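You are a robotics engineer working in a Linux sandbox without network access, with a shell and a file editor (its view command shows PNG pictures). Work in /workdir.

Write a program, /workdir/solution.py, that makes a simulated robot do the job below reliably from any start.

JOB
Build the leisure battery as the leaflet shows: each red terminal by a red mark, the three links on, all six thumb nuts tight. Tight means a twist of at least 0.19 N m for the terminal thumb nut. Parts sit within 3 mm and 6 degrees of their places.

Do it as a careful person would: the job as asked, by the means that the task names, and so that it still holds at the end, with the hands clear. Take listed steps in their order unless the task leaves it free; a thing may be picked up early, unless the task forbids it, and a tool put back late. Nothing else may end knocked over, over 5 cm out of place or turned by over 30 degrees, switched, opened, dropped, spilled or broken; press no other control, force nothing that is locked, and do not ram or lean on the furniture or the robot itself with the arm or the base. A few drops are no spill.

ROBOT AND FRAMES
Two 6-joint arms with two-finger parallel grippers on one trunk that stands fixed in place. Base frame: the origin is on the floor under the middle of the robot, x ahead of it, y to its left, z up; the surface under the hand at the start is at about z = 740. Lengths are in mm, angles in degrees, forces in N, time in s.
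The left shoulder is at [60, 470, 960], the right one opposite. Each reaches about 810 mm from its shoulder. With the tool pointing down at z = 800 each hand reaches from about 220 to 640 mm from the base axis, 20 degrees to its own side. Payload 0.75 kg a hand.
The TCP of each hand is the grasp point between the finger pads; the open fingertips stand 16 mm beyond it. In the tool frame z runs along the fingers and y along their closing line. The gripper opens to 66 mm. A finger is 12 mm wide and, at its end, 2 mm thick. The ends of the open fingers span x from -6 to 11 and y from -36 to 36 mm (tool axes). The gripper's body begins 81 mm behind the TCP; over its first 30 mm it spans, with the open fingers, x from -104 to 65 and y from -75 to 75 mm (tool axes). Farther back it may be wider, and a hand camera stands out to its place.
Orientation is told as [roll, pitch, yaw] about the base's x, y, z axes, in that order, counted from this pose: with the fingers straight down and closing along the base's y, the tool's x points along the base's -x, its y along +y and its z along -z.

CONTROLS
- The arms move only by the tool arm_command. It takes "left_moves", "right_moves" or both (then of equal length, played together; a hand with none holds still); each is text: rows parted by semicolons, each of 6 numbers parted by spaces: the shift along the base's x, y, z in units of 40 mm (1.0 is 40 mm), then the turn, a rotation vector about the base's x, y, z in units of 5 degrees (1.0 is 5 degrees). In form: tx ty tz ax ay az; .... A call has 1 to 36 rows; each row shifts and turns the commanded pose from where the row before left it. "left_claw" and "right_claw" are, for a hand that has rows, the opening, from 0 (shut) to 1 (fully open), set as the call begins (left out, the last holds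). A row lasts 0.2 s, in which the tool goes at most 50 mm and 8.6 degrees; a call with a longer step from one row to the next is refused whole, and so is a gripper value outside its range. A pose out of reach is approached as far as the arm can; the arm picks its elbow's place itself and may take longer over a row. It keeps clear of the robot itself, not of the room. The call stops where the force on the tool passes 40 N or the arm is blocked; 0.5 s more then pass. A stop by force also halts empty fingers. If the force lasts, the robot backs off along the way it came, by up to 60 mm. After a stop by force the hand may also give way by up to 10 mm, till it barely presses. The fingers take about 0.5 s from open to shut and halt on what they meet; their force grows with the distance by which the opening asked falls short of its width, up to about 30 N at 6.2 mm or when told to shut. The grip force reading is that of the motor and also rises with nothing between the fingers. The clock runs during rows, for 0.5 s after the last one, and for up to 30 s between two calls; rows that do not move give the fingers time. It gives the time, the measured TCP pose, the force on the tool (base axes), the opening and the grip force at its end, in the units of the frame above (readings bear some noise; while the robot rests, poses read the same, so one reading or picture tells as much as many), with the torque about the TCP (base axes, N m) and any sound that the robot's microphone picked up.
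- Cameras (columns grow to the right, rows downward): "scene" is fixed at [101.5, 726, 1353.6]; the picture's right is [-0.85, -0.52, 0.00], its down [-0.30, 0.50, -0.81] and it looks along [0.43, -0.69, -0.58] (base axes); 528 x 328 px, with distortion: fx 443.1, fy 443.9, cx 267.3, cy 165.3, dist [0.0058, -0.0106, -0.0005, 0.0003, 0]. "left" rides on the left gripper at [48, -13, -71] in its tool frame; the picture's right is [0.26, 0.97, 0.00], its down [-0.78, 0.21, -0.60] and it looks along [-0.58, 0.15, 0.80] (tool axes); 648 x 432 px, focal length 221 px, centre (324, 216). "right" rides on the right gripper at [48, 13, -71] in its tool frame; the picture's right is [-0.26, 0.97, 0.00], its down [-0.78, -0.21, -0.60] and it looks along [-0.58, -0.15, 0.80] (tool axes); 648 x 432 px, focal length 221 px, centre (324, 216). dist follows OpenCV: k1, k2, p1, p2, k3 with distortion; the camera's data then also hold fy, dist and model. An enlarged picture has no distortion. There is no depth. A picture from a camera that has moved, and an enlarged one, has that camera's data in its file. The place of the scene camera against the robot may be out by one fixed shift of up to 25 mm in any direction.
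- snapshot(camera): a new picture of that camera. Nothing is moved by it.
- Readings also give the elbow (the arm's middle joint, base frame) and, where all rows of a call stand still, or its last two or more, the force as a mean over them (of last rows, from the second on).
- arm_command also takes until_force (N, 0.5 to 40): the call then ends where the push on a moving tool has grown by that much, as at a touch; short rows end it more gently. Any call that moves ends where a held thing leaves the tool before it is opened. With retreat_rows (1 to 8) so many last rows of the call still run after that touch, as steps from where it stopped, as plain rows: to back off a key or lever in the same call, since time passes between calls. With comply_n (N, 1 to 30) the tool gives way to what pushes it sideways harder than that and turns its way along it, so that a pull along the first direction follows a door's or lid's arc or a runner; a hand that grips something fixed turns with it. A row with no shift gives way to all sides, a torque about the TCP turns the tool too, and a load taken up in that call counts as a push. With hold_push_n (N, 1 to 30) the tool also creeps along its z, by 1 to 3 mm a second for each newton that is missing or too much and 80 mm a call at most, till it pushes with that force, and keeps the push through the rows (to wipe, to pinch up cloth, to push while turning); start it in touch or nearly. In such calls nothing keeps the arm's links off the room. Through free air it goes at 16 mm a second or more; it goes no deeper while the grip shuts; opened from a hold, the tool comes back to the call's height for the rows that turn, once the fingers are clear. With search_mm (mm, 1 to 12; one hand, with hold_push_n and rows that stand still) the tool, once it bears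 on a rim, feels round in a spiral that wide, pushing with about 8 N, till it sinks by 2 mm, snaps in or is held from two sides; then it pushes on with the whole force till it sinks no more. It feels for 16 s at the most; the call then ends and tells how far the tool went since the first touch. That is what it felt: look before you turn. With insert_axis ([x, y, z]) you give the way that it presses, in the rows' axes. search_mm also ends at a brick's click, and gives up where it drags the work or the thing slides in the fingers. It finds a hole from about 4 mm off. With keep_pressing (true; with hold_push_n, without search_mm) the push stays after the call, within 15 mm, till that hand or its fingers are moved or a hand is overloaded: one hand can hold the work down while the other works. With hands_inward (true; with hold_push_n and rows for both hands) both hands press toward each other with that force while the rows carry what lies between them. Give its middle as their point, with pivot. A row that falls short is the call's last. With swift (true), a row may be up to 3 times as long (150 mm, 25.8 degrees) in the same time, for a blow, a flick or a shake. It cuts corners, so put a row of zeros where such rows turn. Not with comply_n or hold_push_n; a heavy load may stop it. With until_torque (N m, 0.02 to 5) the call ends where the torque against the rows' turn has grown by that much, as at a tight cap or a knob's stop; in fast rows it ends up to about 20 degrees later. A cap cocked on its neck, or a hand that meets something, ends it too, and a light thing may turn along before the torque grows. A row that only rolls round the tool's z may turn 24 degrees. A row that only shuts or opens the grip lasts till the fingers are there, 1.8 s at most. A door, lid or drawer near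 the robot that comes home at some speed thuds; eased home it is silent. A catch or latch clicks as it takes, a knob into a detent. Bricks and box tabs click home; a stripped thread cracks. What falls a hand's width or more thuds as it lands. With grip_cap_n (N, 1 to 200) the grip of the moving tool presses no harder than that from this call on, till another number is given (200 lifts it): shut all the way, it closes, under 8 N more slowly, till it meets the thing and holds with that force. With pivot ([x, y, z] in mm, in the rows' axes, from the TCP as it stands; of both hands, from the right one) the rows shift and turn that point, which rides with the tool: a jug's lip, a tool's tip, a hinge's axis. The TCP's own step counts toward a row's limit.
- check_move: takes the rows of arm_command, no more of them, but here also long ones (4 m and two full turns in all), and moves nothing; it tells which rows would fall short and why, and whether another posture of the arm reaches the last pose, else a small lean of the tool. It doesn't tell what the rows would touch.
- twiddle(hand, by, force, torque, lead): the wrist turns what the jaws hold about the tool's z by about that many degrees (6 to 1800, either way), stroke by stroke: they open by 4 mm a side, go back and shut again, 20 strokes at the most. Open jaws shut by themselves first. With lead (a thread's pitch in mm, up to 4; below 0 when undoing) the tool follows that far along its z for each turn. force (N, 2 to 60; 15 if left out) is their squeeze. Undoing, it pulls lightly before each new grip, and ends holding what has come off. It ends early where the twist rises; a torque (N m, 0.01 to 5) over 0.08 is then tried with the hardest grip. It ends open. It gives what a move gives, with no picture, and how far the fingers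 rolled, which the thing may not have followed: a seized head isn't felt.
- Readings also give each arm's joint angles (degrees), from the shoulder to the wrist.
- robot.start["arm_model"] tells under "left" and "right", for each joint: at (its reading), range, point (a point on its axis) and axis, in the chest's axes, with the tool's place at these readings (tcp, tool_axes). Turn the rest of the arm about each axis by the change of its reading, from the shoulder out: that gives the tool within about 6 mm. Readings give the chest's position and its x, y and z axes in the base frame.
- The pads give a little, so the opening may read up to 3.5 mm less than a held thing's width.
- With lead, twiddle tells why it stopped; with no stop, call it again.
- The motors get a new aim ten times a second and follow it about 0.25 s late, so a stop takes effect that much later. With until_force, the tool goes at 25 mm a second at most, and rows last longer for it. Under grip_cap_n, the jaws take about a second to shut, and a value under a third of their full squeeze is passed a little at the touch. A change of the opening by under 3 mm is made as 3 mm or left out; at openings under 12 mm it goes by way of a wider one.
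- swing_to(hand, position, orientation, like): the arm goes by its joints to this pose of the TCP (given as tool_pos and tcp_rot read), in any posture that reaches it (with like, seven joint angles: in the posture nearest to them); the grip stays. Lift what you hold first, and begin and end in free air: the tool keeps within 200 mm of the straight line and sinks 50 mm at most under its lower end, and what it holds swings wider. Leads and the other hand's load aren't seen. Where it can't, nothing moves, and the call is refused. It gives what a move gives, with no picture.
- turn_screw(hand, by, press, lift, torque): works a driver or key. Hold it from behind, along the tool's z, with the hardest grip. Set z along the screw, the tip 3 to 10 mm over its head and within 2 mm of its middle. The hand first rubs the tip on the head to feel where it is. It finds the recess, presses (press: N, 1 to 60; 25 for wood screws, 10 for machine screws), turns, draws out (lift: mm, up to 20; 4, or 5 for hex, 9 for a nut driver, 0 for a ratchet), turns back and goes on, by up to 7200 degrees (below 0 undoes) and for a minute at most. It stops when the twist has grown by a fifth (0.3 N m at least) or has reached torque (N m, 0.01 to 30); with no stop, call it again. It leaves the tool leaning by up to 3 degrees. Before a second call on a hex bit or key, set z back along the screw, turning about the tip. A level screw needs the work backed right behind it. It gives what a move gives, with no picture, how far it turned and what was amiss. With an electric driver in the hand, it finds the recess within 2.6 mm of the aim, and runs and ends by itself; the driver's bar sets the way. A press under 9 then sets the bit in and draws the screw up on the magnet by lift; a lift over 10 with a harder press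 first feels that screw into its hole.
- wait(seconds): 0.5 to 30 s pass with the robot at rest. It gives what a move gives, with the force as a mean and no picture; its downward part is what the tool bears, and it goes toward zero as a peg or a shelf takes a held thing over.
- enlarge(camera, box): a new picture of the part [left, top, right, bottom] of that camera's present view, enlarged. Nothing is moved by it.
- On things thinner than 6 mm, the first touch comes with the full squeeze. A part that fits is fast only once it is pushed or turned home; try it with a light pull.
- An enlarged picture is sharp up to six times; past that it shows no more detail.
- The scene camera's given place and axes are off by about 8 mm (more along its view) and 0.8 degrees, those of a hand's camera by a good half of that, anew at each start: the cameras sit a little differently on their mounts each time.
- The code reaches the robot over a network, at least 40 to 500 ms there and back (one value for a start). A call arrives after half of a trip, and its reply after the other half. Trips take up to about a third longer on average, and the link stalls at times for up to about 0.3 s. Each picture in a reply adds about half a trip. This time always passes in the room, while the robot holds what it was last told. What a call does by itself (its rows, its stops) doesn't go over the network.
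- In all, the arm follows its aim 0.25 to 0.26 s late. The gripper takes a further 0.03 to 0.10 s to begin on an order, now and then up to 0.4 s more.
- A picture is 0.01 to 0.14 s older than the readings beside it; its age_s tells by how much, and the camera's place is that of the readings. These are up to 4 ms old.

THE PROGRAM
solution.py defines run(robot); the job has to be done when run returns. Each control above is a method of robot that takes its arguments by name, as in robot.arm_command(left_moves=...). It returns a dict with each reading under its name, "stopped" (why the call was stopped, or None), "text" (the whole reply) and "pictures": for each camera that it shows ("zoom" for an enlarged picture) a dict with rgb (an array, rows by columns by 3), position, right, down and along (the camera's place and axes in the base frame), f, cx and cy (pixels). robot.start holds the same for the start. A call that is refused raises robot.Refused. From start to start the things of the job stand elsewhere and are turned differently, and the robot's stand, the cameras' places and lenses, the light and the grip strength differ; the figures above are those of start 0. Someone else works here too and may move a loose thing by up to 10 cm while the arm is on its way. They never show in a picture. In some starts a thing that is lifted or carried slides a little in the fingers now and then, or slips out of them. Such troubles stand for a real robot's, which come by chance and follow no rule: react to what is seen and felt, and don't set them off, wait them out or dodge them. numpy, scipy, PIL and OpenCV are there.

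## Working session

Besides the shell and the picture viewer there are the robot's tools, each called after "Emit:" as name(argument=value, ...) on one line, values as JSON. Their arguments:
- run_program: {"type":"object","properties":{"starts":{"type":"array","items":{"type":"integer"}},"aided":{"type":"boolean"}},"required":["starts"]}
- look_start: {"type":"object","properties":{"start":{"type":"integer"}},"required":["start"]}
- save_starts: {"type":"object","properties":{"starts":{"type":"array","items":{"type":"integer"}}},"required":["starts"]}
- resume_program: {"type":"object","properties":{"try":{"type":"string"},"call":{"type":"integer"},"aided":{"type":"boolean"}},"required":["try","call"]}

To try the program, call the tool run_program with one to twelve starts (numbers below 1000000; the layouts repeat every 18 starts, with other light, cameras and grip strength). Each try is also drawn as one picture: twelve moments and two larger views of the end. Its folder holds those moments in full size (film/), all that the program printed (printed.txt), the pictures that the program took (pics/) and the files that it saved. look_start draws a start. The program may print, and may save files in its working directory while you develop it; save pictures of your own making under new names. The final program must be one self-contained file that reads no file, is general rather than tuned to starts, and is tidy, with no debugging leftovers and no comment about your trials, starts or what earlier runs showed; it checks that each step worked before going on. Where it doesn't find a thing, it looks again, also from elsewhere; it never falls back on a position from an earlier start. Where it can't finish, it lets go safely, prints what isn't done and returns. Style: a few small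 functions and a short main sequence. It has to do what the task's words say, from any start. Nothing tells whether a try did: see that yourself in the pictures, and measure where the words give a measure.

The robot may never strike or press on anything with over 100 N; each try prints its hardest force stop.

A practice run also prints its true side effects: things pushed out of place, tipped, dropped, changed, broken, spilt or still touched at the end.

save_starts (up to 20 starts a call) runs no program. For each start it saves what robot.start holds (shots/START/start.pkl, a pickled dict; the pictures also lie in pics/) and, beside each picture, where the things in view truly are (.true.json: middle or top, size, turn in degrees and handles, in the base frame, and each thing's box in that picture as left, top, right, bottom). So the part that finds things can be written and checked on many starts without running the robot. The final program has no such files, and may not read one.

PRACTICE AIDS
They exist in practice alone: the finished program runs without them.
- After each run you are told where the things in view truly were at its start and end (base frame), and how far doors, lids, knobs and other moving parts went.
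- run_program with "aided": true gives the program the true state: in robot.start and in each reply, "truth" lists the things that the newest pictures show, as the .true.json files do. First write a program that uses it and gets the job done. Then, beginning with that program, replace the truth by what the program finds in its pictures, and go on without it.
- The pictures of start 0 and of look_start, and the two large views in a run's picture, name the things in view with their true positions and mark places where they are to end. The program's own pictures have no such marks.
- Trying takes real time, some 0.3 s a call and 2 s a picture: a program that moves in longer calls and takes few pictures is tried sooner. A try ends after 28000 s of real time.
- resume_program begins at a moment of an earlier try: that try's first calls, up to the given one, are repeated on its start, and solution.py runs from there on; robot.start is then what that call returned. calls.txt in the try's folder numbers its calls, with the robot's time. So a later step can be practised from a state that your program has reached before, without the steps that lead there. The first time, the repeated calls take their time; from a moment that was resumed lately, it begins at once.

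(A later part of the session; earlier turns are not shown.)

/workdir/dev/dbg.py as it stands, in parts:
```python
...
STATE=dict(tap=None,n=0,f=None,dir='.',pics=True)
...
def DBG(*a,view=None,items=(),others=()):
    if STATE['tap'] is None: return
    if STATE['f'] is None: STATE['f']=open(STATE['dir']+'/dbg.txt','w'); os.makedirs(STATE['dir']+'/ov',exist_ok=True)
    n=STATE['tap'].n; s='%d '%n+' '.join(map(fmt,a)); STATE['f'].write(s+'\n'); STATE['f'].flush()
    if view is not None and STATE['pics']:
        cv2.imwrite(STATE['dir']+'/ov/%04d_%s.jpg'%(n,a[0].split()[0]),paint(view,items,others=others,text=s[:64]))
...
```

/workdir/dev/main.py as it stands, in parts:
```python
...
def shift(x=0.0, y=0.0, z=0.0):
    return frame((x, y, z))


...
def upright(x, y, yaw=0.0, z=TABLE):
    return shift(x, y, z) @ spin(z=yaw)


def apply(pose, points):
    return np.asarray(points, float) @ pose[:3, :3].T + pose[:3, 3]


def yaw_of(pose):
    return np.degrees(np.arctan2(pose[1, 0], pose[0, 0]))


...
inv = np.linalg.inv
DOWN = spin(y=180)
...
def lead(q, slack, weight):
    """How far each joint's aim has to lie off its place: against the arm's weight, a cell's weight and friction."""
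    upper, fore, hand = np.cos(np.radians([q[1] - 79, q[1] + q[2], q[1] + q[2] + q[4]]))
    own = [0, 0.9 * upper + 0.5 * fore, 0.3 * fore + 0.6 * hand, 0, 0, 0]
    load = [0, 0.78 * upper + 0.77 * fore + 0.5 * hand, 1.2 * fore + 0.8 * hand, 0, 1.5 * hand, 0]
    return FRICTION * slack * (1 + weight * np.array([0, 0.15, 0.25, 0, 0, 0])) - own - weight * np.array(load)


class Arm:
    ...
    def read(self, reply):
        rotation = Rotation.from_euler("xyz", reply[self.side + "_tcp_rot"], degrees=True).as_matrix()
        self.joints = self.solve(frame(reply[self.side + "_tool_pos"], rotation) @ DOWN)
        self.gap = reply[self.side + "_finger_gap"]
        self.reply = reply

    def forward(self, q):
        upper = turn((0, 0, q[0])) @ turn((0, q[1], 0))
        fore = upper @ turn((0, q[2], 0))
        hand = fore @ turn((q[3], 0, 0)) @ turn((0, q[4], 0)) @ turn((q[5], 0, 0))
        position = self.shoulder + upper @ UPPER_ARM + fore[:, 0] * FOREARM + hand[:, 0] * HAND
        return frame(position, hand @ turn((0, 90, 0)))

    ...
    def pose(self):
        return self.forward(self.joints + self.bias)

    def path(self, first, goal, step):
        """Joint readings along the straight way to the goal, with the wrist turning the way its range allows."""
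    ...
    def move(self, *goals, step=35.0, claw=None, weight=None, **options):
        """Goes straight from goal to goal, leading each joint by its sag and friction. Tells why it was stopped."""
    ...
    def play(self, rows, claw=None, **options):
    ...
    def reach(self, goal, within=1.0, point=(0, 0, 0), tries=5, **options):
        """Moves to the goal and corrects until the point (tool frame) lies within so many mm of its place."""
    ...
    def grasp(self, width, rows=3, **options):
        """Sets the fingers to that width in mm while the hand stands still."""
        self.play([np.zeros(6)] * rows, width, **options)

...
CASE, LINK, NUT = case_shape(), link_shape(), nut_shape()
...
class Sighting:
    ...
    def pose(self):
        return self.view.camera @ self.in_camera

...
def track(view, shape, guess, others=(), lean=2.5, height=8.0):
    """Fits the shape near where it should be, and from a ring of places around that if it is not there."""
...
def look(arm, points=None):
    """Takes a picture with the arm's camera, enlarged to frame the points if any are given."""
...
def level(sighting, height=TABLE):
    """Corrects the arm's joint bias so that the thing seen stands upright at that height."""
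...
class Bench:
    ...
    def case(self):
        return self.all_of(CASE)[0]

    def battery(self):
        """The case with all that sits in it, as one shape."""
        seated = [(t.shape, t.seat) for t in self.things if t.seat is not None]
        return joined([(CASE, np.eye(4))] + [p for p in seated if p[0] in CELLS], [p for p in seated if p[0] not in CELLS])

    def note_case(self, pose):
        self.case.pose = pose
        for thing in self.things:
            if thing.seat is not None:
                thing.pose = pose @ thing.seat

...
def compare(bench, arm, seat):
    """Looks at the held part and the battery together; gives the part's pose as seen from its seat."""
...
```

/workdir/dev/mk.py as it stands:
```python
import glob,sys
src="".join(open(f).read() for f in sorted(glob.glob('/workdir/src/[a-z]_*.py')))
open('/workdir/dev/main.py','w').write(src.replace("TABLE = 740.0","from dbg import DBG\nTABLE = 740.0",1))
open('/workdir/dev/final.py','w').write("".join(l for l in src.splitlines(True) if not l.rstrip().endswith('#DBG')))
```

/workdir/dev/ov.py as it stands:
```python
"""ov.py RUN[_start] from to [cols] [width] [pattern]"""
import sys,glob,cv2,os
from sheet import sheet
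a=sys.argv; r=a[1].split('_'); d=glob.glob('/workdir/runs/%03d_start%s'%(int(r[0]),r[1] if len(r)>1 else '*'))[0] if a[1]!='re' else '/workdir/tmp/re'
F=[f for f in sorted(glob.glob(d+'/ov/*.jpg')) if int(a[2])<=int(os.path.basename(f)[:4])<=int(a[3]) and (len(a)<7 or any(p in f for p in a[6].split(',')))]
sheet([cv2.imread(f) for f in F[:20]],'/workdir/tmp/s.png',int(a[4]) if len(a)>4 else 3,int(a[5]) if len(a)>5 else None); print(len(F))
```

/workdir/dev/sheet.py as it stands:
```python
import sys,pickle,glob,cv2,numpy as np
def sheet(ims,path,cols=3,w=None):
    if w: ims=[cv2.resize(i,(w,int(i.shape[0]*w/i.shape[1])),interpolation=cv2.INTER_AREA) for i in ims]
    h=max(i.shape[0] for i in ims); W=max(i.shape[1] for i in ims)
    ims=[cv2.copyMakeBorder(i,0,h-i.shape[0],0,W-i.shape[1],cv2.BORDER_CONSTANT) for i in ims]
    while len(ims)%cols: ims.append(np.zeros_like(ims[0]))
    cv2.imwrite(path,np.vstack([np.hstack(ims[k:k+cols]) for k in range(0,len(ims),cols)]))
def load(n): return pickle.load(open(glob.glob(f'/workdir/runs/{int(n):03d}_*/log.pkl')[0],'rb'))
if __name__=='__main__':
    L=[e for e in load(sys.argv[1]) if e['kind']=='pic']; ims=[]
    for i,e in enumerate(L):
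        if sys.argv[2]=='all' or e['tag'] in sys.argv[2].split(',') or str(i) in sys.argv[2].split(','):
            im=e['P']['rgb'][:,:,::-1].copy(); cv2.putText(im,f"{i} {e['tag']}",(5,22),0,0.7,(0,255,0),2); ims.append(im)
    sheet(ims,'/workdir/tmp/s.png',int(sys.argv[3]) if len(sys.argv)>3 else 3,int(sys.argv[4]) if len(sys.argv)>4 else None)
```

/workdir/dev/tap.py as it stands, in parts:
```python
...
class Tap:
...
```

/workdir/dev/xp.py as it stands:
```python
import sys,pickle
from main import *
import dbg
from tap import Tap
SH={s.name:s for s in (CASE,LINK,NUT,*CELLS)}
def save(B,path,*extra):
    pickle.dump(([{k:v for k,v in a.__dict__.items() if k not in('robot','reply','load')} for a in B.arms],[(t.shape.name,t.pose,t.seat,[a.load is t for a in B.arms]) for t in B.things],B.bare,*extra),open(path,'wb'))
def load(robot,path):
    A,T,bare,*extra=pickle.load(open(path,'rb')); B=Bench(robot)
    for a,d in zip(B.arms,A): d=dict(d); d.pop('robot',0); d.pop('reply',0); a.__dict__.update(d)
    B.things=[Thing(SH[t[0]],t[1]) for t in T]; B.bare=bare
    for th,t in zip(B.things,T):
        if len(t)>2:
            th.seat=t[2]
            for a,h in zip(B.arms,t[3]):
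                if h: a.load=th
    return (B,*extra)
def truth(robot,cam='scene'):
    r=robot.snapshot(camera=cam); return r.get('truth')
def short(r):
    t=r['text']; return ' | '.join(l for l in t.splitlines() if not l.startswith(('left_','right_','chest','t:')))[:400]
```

View /workdir/tmp/lay1.png

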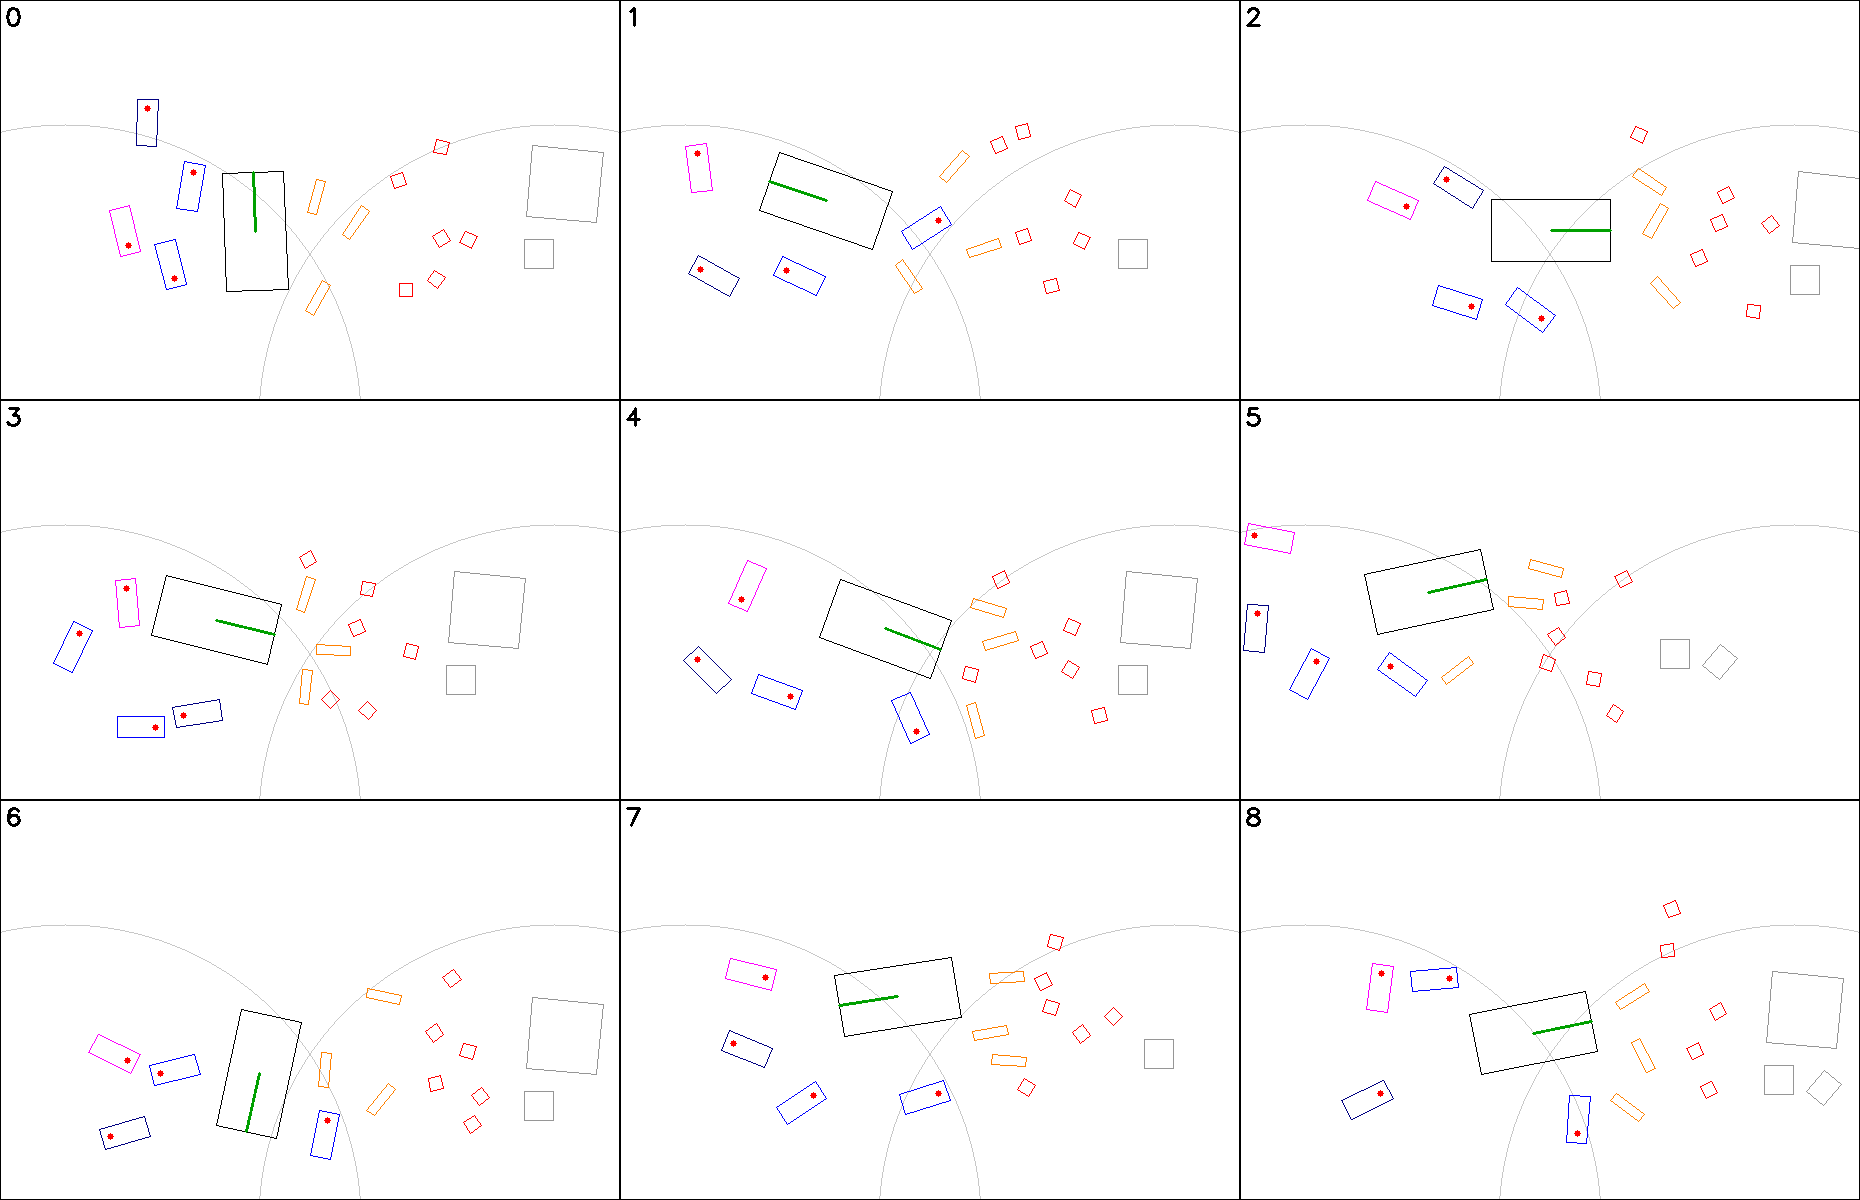

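View /workdir/tmp/lay2.png

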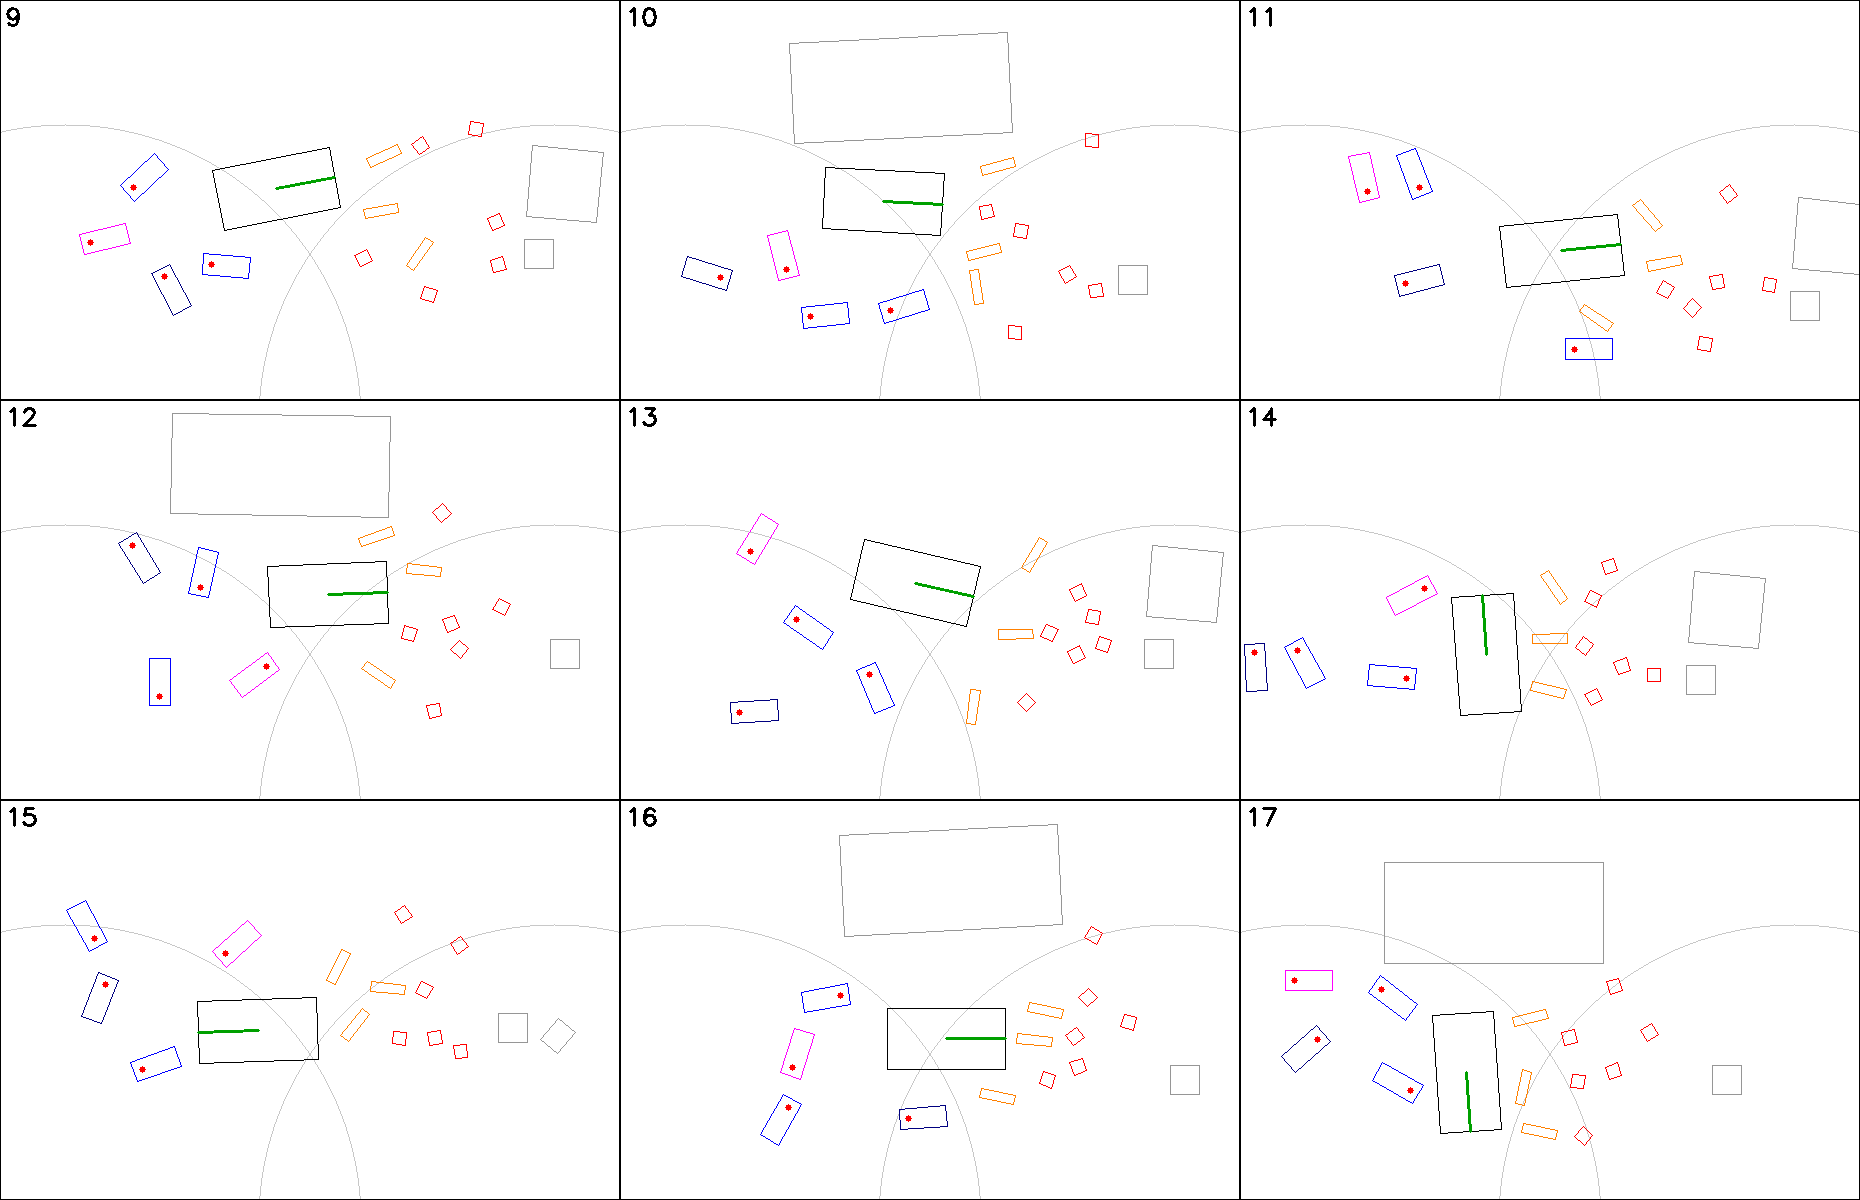

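```bash
cd /workdir; cat runs/024_start5/printed.txt | head -60; cat runs/022_start5/solution.py
```

```text
start t 691.2 [505.4 333.2 880.3] j5 -13.7 T 0.01 F [-5.4, -0.3, 8.8] 24.1 33.1 
[([507.0, 326.0, 851.0], -62.0)]
turn t 694.6 [504.2 331.1 869.8] j5 165.3 T 0.05 F [-9.1, 1.6, 7.2] 24.5 16.5 
[([508.0, 325.0, 850.0], 121.0)]
 back t 700.8 [505.4 335.5 862.7] j5 -164.5 T -0.02 F [0.2, -0.8, 0.5] 33.5 0.5 
turn t 706.5 [504.3 330.7 861.3] j5 164.4 T 0.05 F [2.2, -2.8, 4.6] 23.8 12.8 
[([508.0, 325.0, 850.0], -161.0)]
 back t 712.3 [504.6 336.1 857.9] j5 -163.8 T -0.1 F [0.3, 0.0, 2.8] 33.1 1.0 
turn t 718.0 [504.1 330.8 856. ] j5 162.7 T 0.21 F [2.0, -3.0, 2.2] 21.6 14.1 
[([508.0, 325.0, 849.0], -69.0)]
 back t 723.7 [503.4 324.1 860.2] j5 -160.2 T -0.54 F [-1.6, -2.6, 5.5] 34.2 2.1 
turn t 728.1 [506.4 327.8 859. ] j5 -74.0 T -0.6 F [-0.8, 2.0, 0.6] 21.6 14.6 stopped in row 5 (left hand): the torque grew by the amount asked; the commanded pose is n
[([503.0, 310.0, 851.0], 134.0)]
18
hard t 733.0 [503.1 319.7 860.7] j5 -1.4 T 0.01 F [-2.0, -0.6, 0.5] 24.1 33.4 
[([499.0, 315.0, 849.0], 135.0)]
+1.5 t 734.8 [503.1 319.7 860.7] j5 -0.1 T 0.03 F [0.9, -2.0, 3.2] 23.8 33.2 
+1.5 t 736.1 [503.3 319.5 860.7] j5 1.8 T 0.02 F [1.7, -1.5, 4.1] 23.8 33.0 
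+1.5 t 737.3 [503.3 319.6 860.8] j5 2.7 T 0.09 F [-3.9, -0.9, 0.9] 23.8 32.5 
+1.5 t 738.7 [503.5 319.6 860.9] j5 4.6 T 0.02 F [-2.5, -1.5, 1.3] 23.8 33.2 
+1.5 t 740.0 [503.5 319.7 861. ] j5 6.0 T 0.05 F [-1.4, -2.5, 0.4] 23.8 32.7 
+1.5 t 741.2 [503.5 319.6 861. ] j5 7.4 T 0.06 F [-1.3, -1.6, 0.5] 23.8 33.0 
+1.5 t 742.5 [503.6 319.5 861. ] j5 9.3 T 0.04 F [1.3, -2.0, 3.7] 23.8 33.0 
+1.5 t 743.7 [503.5 319.4 861. ] j5 10.2 T 0.07 F [-1.1, -1.6, 1.2] 23.8 32.9 
+1.5 t 744.9 [503.5 319.3 860.9] j5 12.1 T 0.0 F [-0.6, -1.1, 5.1] 23.8 33.2 
+1.5 t 746.2 [503.5 318.9 860.8] j5 13.4 T 0.07 F [-1.7, -1.4, 4.1] 23.8 32.9 
+1.5 t 747.5 [503.4 318.8 860.8] j5 15.0 T 0.11 F [-1.9, -1.3, 1.5] 23.8 32.7 
+1.5 t 748.7 [503.4 318.7 860.8] j5 16.5 T 0.01 F [1.8, -2.4, 3.9] 23.8 32.9 
[([500.0, 316.0, 849.0], 115.0)]
import sys,pickle; sys.path[:0]=['/workdir/dev']
from xp import *
def run(robot):
    robot=dbg.STATE['tap']=Tap(robot); B,seat=load(robot,'/workdir/tmp/state2.pkl'); L,R=B.arms
    c=[t for t in B.things if t.seat is not None and abs(t.seat[0,3]-5)<1][0]; c.seat=None; c.pose=upright(341,285,-37)
    for k in range(5):
        compare(B,L,seat); L.reach(hold_at(B,L,seat,17),1.5,L.hold[:3,3],step=10,tries=2)
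        compare(B,L,seat); h=lower(B,L,seat,1,2.5); DBG('RESULT link',h); compare(B,L,seat)
        if h<3: break
        L.reach(hold_at(B,L,seat,20),3,L.hold[:3,3],step=6,tries=3)
    L.grasp(30); L.load.seat=seat; L.load=None; B.note_case(B.case.pose); L.move(shift(z=35)@L.pose,step=12)
    nut=min(B.all_of(NUT),key=lambda t:np.hypot(*(t.pose[:2,3]-L.shoulder[:2]))); nut.pose=upright(*nut.pose[:2,3],-50)
    pick(B,L,nut,Grip(0,0,13.5,25,40,9,1)); seat=shift(-87,28,WASHER+2.5)@spin(z=-yaw_of(B.case.pose))
    travel(B,L,hold_at(B,L,seat,28))
    def nutfix():
        e=compare(B,L,seat); h=L.hold; L.hold=h@spin(z=-yaw_of(DOWN@h))
    nutfix(); L.reach(hold_at(B,L,seat,16),1.5,L.hold[:3,3],step=10,tries=2); nutfix()
    save(B,'/workdir/tmp/state3.pkl',seat); print(robot.n)
    h=lower(B,L,seat,-3,2); nutfix()
    def tr():
        t=[x for x in truth(robot) if 'nut' in x['name'] and x['centre'][2]>780]; DBG('truth',t,[x['centre'] for x in robot.last['truth'] if 'minus' in x['name']])
    tr()
    for by in (360,1440,1440):
        r=robot.twiddle(hand='left',by=by,lead=1.0,torque=0.3); L.read(r); print(short(r)); tr()
```

```bash
cd /workdir; python3 - <<'E'
s=open('dev/xp.py').read()
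s=s.replace("a.__dict__.update(d)","a.__dict__.update(d); a.read(robot.start)")
open('dev/xp.py','w').write(s)
E
cat > solution.py <<'E'
import sys,pickle,time; sys.path[:0]=['/workdir/dev']
from xp import *
def run(robot):
    robot=dbg.STATE['tap']=Tap(robot); B,seat=load(robot,'/workdir/tmp/state3.pkl'); L,R=B.arms; nut=L.load
    def tr():
        return [(x['centre'],x['yaw']) for x in truth(robot) if 'nut' in x['name'] and x['centre'][2]>780]
    def show(tag):
        r=L.reply; DBG(tag,'t',r['t'],(inv(B.case.pose@seat)@L.pose)[:3,3]-(0,0,16),'j5 %.1f'%L.joints[5],'T',r['left_wrist_torque'][2],'F',r['left_contact_force'],L.gap,r['left_gripper_force'],(r['stopped'] or '')[:70])
    def roll(a,rate=23,drop=0,**k):
        n=int(np.ceil(abs(a)/rate)); z=L.forward(L.joints+lead(L.joints,L.slack,0))[:3,2]
        L.slack[5]=np.sign(a)
        return L.play([np.r_[z*drop/40/n,z*a/5/n]]*n+[np.zeros(6)],**k)
    def at(tips):
        p=B.case.pose@seat@shift(0,0,tips+16); return upright(*p[:2,3],yaw_of(L.pose@DOWN),p[2,3])@DOWN@shift(-2)
    def see():
        view=look(L,apply(B.case.pose@seat,[(x,y,0) for x in(-65,65) for y in (-65,65)]))
        bat=track(view,B.battery(),B.case.pose,[(NUT,nut.pose)])
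        n=track(view,NUT,bat.pose@seat@shift(z=4),lean=0.5,height=6)
        level(bat); B.note_case(bat.footing); nut.pose=n.pose; e=inv(bat.pose@seat)@n.pose
        DBG('see',bat.share,bat.count,n.share,n.count,e[:3,3],B.case.pose[:2,3],view=view,items=[(NUT,n.pose),(bat.shape,bat.pose)])
        return e[2,3]
    compare(B,L,seat); show('start'); print(tr())
    for k in range(12):
        a=165-L.joints[5]
        st=roll(a,until_torque=0.15,grip_cap_n=15)
        show('turn'); DBG(tr())
        if st: break
        if k==0: L.move(shift(z=6)@L.pose); show('relax')
        L.grasp(36,1); show(' open'); L.load=None
        L.move(shift(z=14)@L.pose); roll(-165-L.joints[5]); show(' back')
        h=see()
        L.reach(at(h+22+4),1.5,(0,0,12),tries=2,step=10); show(' over')
        L.reach(at(h+15),1.0,(0,0,12),tries=3,step=6); show(' down')
        L.grasp(0,1); show(' shut')
    print(robot.n); save(B,'/workdir/tmp/state4.pkl',seat)
    for k in range(3): L.grasp(0,1); show('still')
    for k in range(10): roll(2); show('+2')
    DBG(tr())
    L.grasp(0,1,grip_cap_n=200); show('hard')
    for k in range(14): roll(2); show('+2')
    DBG(tr())
E
python3 dev/mk.py
```

```text
(no output)
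```

Emit:
resume_program(try="022_start5", call=453, aided=true)

```text
start 5: the program ran to its end; ended at 864 s after 111 calls; force stops 0; side effects: leisure nut is still touched; picture: runs/025_start5/film.png
truly, at the start (base frame, mm): cell case middle [500.0, 233.0, 764.0], turned -78.0 degrees; minus end cell middle [430.0, 565.0, 791.0], turned -95.0 degrees; link cell middle [342.0, 462.0, 789.0], turned -118.0 degrees; link cell middle [341.0, 284.0, 789.0], turned -36.0 degrees; plus end cell middle [603.0, 540.0, 791.0], turned -11.0 degrees; copper cell link middle [349.0, 178.0, 746.0], turned -52.0 degrees; copper cell link middle [479.0, 47.0, 746.0], turned -95.0 degrees; copper cell link middle [545.0, 8.0, 746.0], turned -105.0 degrees; terminal thumb nut middle [267.0, -125.0, 751.0], turned -123.0 degrees; terminal thumb nut middle [333.0, -85.0, 751.0], turned -7.0 degrees; terminal thumb nut middle [363.0, 5.0, 751.0], turned -109.0 degrees; terminal thumb nut middle [415.0, -13.0, 751.0], turned -55.0 degrees; terminal thumb nut middle [525.0, -141.0, 751.0], turned 28.0 degrees; terminal thumb nut middle [488.0, -23.0, 751.0], turned 12.0 degrees; large burner lid middle [380.0, -240.0, 747.0], turned -90.0 degrees; small burner crown middle [366.0, -327.0, 750.0], turned -130.0 degrees
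truly, at the end (base frame, mm): cell case middle [495.0, 235.0, 764.0], turned -78.0 degrees; minus end cell middle [476.0, 320.0, 798.0], turned -78.0 degrees; link cell middle [486.0, 275.0, 796.0], turned 102.0 degrees; link cell middle [341.0, 285.0, 789.0], turned -37.0 degrees; plus end cell middle [603.0, 540.0, 791.0], turned -11.0 degrees; copper cell link middle [508.0, 303.0, 837.0], turned -78.0 degrees; copper cell link middle [479.0, 47.0, 746.0], turned -95.0 degrees; copper cell link middle [545.0, 8.0, 746.0], turned -105.0 degrees; terminal thumb nut middle [267.0, -125.0, 751.0], turned -123.0 degrees; terminal thumb nut middle [333.0, -85.0, 751.0], turned -7.0 degrees; terminal thumb nut middle [504.0, 326.0, 845.0], turned -64.0 degrees; terminal thumb nut middle [415.0, -13.0, 751.0], turned -55.0 degrees; terminal thumb nut middle [525.0, -141.0, 751.0], turned 28.0 degrees; terminal thumb nut middle [488.0, -23.0, 751.0], turned 12.0 degrees; battery leaflet middle [726.0, 107.0, 873.0], turned -81.0 degrees; small burner crown middle [366.0, -327.0, 750.0], turned -130.0 degrees
[([507.0, 326.0, 851.0], -62.0)]
81
```

```bash
cd /workdir; grep -v reach runs/025_start5/dbg.txt | cut -c1-170
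```

```text
1 compare 1.00 46 0.84 159 err [0.2 0.  4.2] [ 0.3 -0.4  0.2] hold [ 0.6  0.5 28.8]
1 start t 691.20 [ 1.  -0.4 16.9] j5 -13.1 T 0.01 F [-6.7, 1.3, 9.7] 24.10 33.20 
3 turn t 695.20 [-1.  -1.5 14.6] j5 165.7 T 0.08 F [-9.2, 1.3, 6.0] 24.50 17.20 
4 [([508.0, 325.0, 850.0], 121.0)]
5 relax t 696.90 [-2.1  0.6 15.9] j5 165.9 T 0.02 F [-4.0, -0.7, -8.1] 24.50 16.00 
6  open t 698.20 [ 1.1  2.9 18.2] j5 165.8 T 0.02 F [0.1, -0.8, -1.5] 36.40 0.10 
8  back t 703.50 [ 3.3  5.  34.1] j5 -164.8 T -0.06 F [6.5, -1.9, -1.7] 36.40 0.00 
9 see 0.70 195 0.92 60 [-0.5 -0.1  3.6] [495.2 239.7]
11  over t 706.80 [-1.4  1.  31. ] j5 -167.2 T -0.01 F [0.7, -1.1, -2.0] 36.40 0.20 
13  down t 709.70 [-2.   1.6 18. ] j5 -166.7 T -0.01 F [-1.4, 0.5, 0.6] 36.40 0.20 
14  shut t 711.50 [-3.1  0.9 17.3] j5 -166.8 T -0.04 F [-4.0, 1.4, 1.7] 24.50 12.80 
15 turn t 715.60 [-3.3 -1.6 15.8] j5 164.6 T 0.00 F [-0.2, -1.0, 4.3] 24.50 11.60 
16 [([507.0, 324.0, 850.0], 149.0)]
17  open t 717.40 [-1.8  2.6 15.8] j5 164.6 T -0.01 F [1.5, -1.0, 1.0] 36.40 0.00 
19  back t 722.70 [ 2.5  2.2 39.3] j5 -164.9 T -0.03 F [4.9, -1.8, 0.8] 36.40 0.10 
20 see 0.75 195 0.90 60 [-0.4 -1.3  4. ] [493.5 240.1]
22  over t 726.10 [-3.2  1.9 29.2] j5 -164.6 T 0.01 F [-4.1, 0.7, 0.0] 36.40 0.00 
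24  down t 728.80 [-1.3  1.  19.1] j5 -164.4 T 0.02 F [5.9, -1.3, -1.7] 36.40 0.10 
25  shut t 730.50 [-1.8  0.4 19.4] j5 -164.3 T -0.01 F [4.2, -1.9, -0.2] 24.50 12.60 
26 turn t 734.50 [-2.4 -0.1 19. ] j5 165.1 T 0.02 F [3.3, -1.6, 0.9] 24.50 12.50 
27 [([507.0, 326.0, 849.0], -179.0)]
28  open t 736.40 [-2.6  1.8 19. ] j5 165.1 T 0.04 F [2.1, -1.3, -2.0] 36.40 0.10 
30  back t 741.70 [ 0.5  0.6 38.2] j5 -164.4 T -0.03 F [0.0, -0.2, -1.7] 36.40 0.00 
31 see 0.76 191 0.92 60 [-0.2 -0.6  2.4] [494.7 239.4]
33  over t 744.90 [-2.3  1.  28. ] j5 -164.5 T 0.00 F [1.2, 0.1, -2.7] 36.40 0.10 
36  down t 748.90 [ 0.   1.5 17. ] j5 -164.7 T -0.02 F [-2.0, 0.2, 0.0] 36.40 0.00 
37  shut t 750.70 [ 0.5 -0.9 17.2] j5 -164.7 T 0.01 F [-3.9, 0.1, 0.2] 24.50 12.50 
38 turn t 755.20 [ 0.3  0.3 17.6] j5 164.4 T 0.02 F [0.1, -0.2, -0.4] 23.80 14.90 
39 [([506.0, 326.0, 848.0], -143.0)]
40  open t 757.00 [ 1.5  0.1 17.4] j5 164.6 T -0.02 F [1.1, -0.6, -0.5] 36.00 0.00 
42  back t 762.30 [ 3.   0.3 39.8] j5 -164.8 T 0.04 F [1.6, -0.4, -0.6] 36.00 0.00 
43 see 0.75 203 0.93 60 [-0.5 -0.3  1.3] [494.  239.5]
45  over t 765.80 [-2.   1.9 28.4] j5 -164.6 T -0.01 F [1.6, -0.4, -2.6] 36.00 0.10 
48  down t 770.00 [-0.3  1.4 18.5] j5 -164.4 T -0.02 F [3.1, -0.5, -2.5] 36.00 0.00 
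49  shut t 771.90 [-0.9 -0.3 19.2] j5 -164.6 T 0.01 F [-1.1, -1.1, 0.1] 24.50 12.20 
50 turn t 775.90 [-1.1  0.4 18.8] j5 164.4 T 0.04 F [1.0, -1.2, -1.1] 23.80 15.40 
51 [([507.0, 326.0, 847.0], -104.0)]
52  open t 777.70 [-0.7  2.5 19.3] j5 165.4 T 0.00 F [1.0, -0.4, -2.3] 35.60 0.10 
54  back t 783.00 [ 2.5  2.  38. ] j5 -165.3 T 0.04 F [5.2, -2.2, -0.3] 35.60 0.00 
55 see 0.74 203 0.93 60 [-0.2 -0.2  0.6] [494.7 239.7]
57  over t 786.40 [-1.5  0.4 27.4] j5 -165.3 T 0.04 F [0.7, -0.6, -2.4] 35.60 0.10 
58  down t 787.80 [-1.   1.3 14.8] j5 -165.3 T -0.01 F [-0.6, -1.7, 2.2] 35.60 0.10 
59  shut t 789.50 [-1.9  0.4 13.5] j5 -165.2 T -0.01 F [0.5, -0.7, 3.0] 23.80 12.40 
60 turn t 793.50 [-2.9 -0.6 11.9] j5 164.3 T 0.06 F [-2.5, -0.5, 5.5] 23.80 12.60 
61 [([506.0, 325.0, 846.0], -73.0)]
62  open t 795.30 [-2.   2.4 12.1] j5 164.7 T -0.01 F [-0.9, 0.6, 0.7] 36.00 0.10 
64  back t 800.70 [-0.2  2.6 32.7] j5 -164.7 T 0.00 F [3.2, -2.1, -1.8] 36.00 0.00 
65 see 0.74 185 0.92 60 [-0.6 -0.7 -0.2] [493.7 238.9]
67  over t 804.10 [-2.   0.3 24.4] j5 -164.6 T 0.06 F [-3.1, 1.0, -1.1] 36.00 0.10 
68  down t 805.50 [-1.7  1.2 15.9] j5 -163.8 T 0.00 F [-0.2, -0.2, 1.1] 36.00 0.10 
69  shut t 807.20 [-1.3  0.1 15.5] j5 -164.3 T 0.06 F [-1.6, 0.2, 5.7] 23.80 12.80 
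70 turn t 811.20 [-1.1  0.1 14.3] j5 164.6 T 0.03 F [-1.6, 0.4, 7.0] 23.80 12.40 
71 [([507.0, 326.0, 845.0], -42.0)]
72  open t 813.00 [-0.7  0.6 14. ] j5 164.6 T -0.02 F [1.0, -0.3, 2.4] 35.60 0.00 
74  back t 818.50 [ 1.7  0.3 34.9] j5 -164.7 T 0.00 F [3.8, -0.9, -0.8] 35.60 0.20 
75 see 0.76 199 0.97 60 [-0.  -0.3 -0.7] [494.6 239.1]
77  over t 822.00 [-1.6  1.  26.2] j5 -164.6 T -0.04 F [1.3, -0.9, -2.7] 35.60 0.10 
78  down t 823.40 [-2.3  1.2 13.9] j5 -164.5 T 0.02 F [0.6, -0.4, 2.5] 35.60 0.10 
79  shut t 825.10 [-2.9  0.5 12.6] j5 -164.4 T -0.08 F [1.1, -0.2, 4.3] 23.80 12.80 
80 turn t 827.70 [ 7.  12.1 15.1] j5 -55.5 T 0.03 F [5.0, 0.9, 0.6] 18.40 12.30 stopped in row 6 (left hand): the torque grew by the amount asked; the
81 [([503.0, 326.0, 847.0], -64.0)]
82 still t 829.30 [ 9.2 15.2 16.2] j5 -56.3 T 0.01 F [3.9, -1.1, -0.6] 0.00 25.50 
83 still t 830.50 [ 9.3 15.1 16.2] j5 -56.3 T 0.01 F [3.6, 1.9, -0.2] 0.00 25.20 
84 still t 831.50 [ 9.1 15.1 16.3] j5 -56.2 T 0.03 F [4.4, 1.1, -1.2] 0.00 25.90 
85 +2 t 832.80 [ 9.1 15.  16.5] j5 -54.2 T 0.00 F [2.8, 0.9, -1.3] 0.00 26.20 
86 +2 t 834.10 [ 9.1 15.  16.6] j5 -52.7 T 0.04 F [5.3, 0.4, 0.1] 0.00 25.80 
87 +2 t 835.30 [ 9.2 14.9 16.7] j5 -50.6 T 0.08 F [4.9, 0.3, 1.3] 0.00 25.50 
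88 +2 t 836.60 [ 9.4 14.9 17.2] j5 -48.4 T 0.04 F [3.0, 1.8, -2.2] 0.00 25.50 
89 +2 t 837.80 [ 9.8 14.8 17.2] j5 -46.4 T 0.06 F [7.0, 0.6, 1.6] 0.00 25.30 
90 +2 t 839.30 [ 9.9 14.7 17.3] j5 -44.2 T 0.04 F [6.5, 0.1, 0.1] 0.00 25.30 
91 +2 t 840.60 [ 9.8 14.6 17. ] j5 -42.3 T -0.01 F [6.3, 0.7, 0.8] 0.00 26.20 
92 +2 t 841.80 [ 9.9 14.5 17. ] j5 -40.1 T 0.03 F [6.5, 0.1, -1.1] 0.00 25.80 
93 +2 t 843.10 [ 9.6 14.8 17.9] j5 -38.3 T 0.09 F [2.2, 1.7, -0.9] 0.00 26.00 
94 +2 t 844.30 [ 9.8 14.6 17.7] j5 -36.4 T 0.02 F [6.1, -0.7, 2.4] 0.00 25.40 
95 [([503.0, 326.0, 846.0], -64.0)]
96 hard t 845.90 [ 9.8 14.6 17.6] j5 -36.4 T 0.07 F [6.7, 0.6, 1.3] 0.00 25.70 
97 +2 t 847.20 [ 9.8 14.3 17.7] j5 -34.3 T 0.02 F [6.0, 0.4, 0.5] 0.00 26.30 
98 +2 t 848.50 [ 9.8 14.2 17.9] j5 -32.7 T 0.01 F [8.0, -0.1, 1.9] 0.00 26.20 
99 +2 t 849.70 [10.1 13.8 17.7] j5 -30.2 T 0.01 F [7.1, 0.4, 1.2] 0.00 25.60 
100 +2 t 851.00 [10.3 13.6 17.7] j5 -28.4 T 0.01 F [8.0, -0.8, 2.4] 0.00 25.70 
101 +2 t 852.20 [10.1 13.7 17.7] j5 -26.6 T 0.08 F [5.6, 0.4, -0.4] 0.00 25.70 
102 +2 t 853.50 [10.1 13.5 17.8] j5 -24.3 T 0.01 F [7.2, -0.3, -0.1] 0.00 25.50 
103 +2 t 854.80 [ 9.6 13.8 18.2] j5 -22.1 T 0.05 F [3.4, 1.7, 0.4] 0.00 25.50 
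104 +2 t 856.00 [10.  13.7 17.7] j5 -20.6 T 0.08 F [5.2, -0.1, 1.2] 0.00 25.70 
105 +2 t 857.20 [ 9.9 13.5 17.9] j5 -18.1 T 0.00 F [5.6, 0.5, 1.7] 0.00 25.60 
106 +2 t 858.50 [ 9.1 13.3 18. ] j5 -16.2 T -0.04 F [2.8, 1.0, 1.2] 0.00 26.00 
107 +2 t 859.80 [ 9.  13.1 18. ] j5 -14.0 T 0.00 F [2.5, 0.8, 2.2] 0.00 26.30 
108 +2 t 861.00 [ 8.6 13.1 17.7] j5 -12.1 T 0.01 F [5.4, -0.1, 3.2] 0.00 26.00 
109 +2 t 862.30 [ 7.9 13.3 17. ] j5 -10.3 T 0.04 F [4.2, 0.7, 2.3] 0.00 25.40 
110 +2 t 863.50 [ 7.8 13.1 17. ] j5 -8.5 T -0.01 F [3.6, 1.1, 3.4] 0.00 25.70 
111 [([504.0, 326.0, 845.0], -64.0)]
```

```bash
cd /workdir; ls -l --time-style=full-iso runs/025_start5/ov runs/025_start5 | cut -c30-; for d in runs/011_*; do ls -l --time-style=full-iso $d/solution.py $d/tap.pkl | cut -c30-; tail -1 $d/calls.txt | cut -c1-80; done; python3 dev/ov.py 25 0 80 4 1600
```

```text
910 1970-01-01 00:00:00.000000000 +0000 calls.txt
021 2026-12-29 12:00:56.205902139 +0000 dbg.txt
096 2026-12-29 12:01:59.517899296 +0000 film
683 1970-01-01 00:00:00.000000000 +0000 film.png
096 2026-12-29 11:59:09.013906953 +0000 ov
096 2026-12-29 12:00:56.183455186 +0000 pics
 36 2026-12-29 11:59:29.565906030 +0000 printed.txt
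252 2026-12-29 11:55:06.368993407 +0000 solution.py
981 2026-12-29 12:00:56.205902139 +0000 tap.pkl



4 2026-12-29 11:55:09.667151154 +0000 0001_compare.jpg
3 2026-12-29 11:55:41.382915054 +0000 0009_see.jpg
4 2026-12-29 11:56:18.930592798 +0000 0020_see.jpg
1 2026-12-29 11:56:55.526902290 +0000 0031_see.jpg
0 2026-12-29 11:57:28.802550434 +0000 0043_see.jpg
6 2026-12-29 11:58:03.252872423 +0000 0055_see.jpg
1 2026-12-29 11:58:37.352115798 +0000 0065_see.jpg
7 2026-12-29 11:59:09.020986164 +0000 0075_see.jpg
1830 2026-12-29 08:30:27.796791380 +0000 runs/011_start11/solution.py
3432 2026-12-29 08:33:07.350462102 +0000 runs/011_start11/tap.pkl
79 90.0 s arm_command
1830 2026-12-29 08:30:51.867322339 +0000 runs/011_start12/solution.py
2077 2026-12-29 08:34:09.819257049 +0000 runs/011_start12/tap.pkl
79 129.4 s arm_command
1830 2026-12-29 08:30:26.128266517 +0000 runs/011_start13/solution.py
9991 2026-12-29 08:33:27.515587509 +0000 runs/011_start13/tap.pkl
78 110.4 s arm_command
1830 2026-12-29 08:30:53.509524376 +0000 runs/011_start15/solution.py
8434 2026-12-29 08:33:33.282742802 +0000 runs/011_start15/tap.pkl
78 96.6 s arm_command
1830 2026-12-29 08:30:26.209906808 +0000 runs/011_start3/solution.py
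1393 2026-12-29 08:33:24.358461338 +0000 runs/011_start3/tap.pkl
79 107.4 s arm_command
1830 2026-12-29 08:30:54.902762754 +0000 runs/011_start5/solution.py
8725 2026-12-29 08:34:41.406457878 +0000 runs/011_start5/tap.pkl
82 152.4 s arm_command
1830 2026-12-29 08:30:24.543462022 +0000 runs/011_start7/solution.py
1084 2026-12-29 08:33:29.618461102 +0000 runs/011_start7/tap.pkl
78 116.7 s arm_command
8
```

View /workdir/tmp/s.png

```text
read_image /workdir/tmp/s.png failed: ret.returncode=1, ret.stderr=b'convert: the picture is 6400x2132 pixels; each side may be at most 4096\n'
```

```bash
cd /workdir; python3 dev/ov.py 25 0 80 4 480
```

```text
8
```

View /workdir/tmp/s.png

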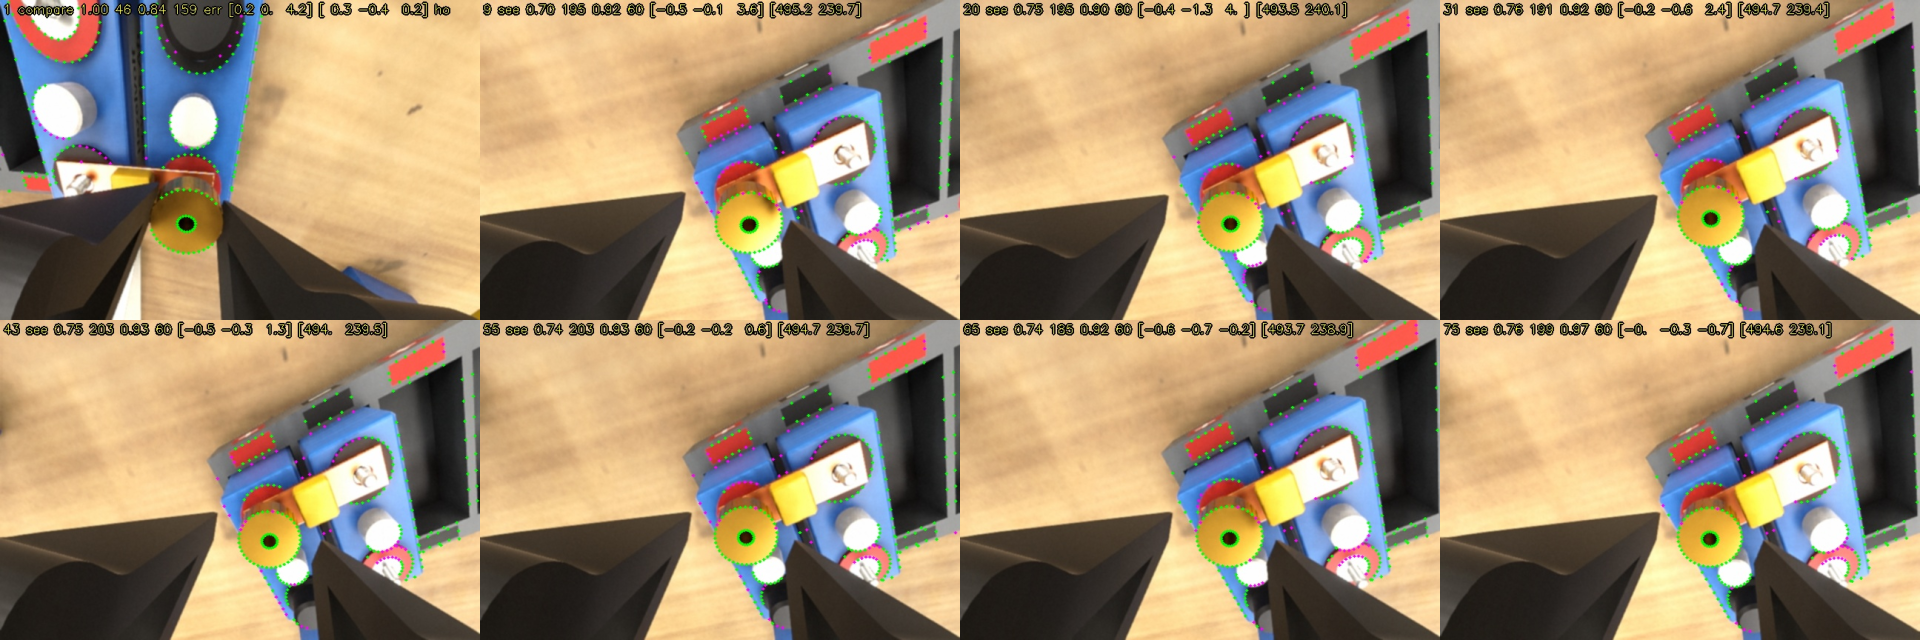

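```bash
cd /workdir; cat > solution.py <<'E'
import sys,pickle,time; sys.path[:0]=['/workdir/dev']
from xp import *
def run(robot):
    robot=dbg.STATE['tap']=Tap(robot); B,seat=load(robot,'/workdir/tmp/state4.pkl'); L,R=B.arms
    def tr():
        t=truth(robot)
        return [(x['centre'],x['yaw']) for x in t if ('nut' in x['name'] and x['centre'][2]>780) or 'case' in x['name'] or 'minus' in x['name']]
    def show(tag):
        r=L.reply; DBG(tag,'t',r['t'],(inv(B.case.pose@seat)@L.pose)[:3,3]-(0,0,16),'j5 %.1f'%L.joints[5],'T',r['left_wrist_torque'][2],'F',r['left_contact_force'],L.gap,r['left_gripper_force'],(r['stopped'] or '')[:70])
    def roll(a,rate=23,drop=0,**k):
        n=int(np.ceil(abs(a)/rate)); z=L.forward(L.joints+lead(L.joints,L.slack,0))[:3,2]
        L.slack[5]=np.sign(a)
        return L.play([np.r_[z*drop/40/n,z*a/5/n]]*n+[np.zeros(6)],**k)
    L.grasp(0,1,grip_cap_n=200); show('hard'); DBG(tr())
    for k in range(24):
        roll(2); show('+2')
        if k%4==3: DBG(tr())
    print(L.reply['text'])
    for k in range(3): L.read(robot.wait(seconds=0.5)); show('wait')
    print(L.reply['text'])
    L.grasp(36); show('open'); DBG(tr())
E
```

```text
(no output)
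```

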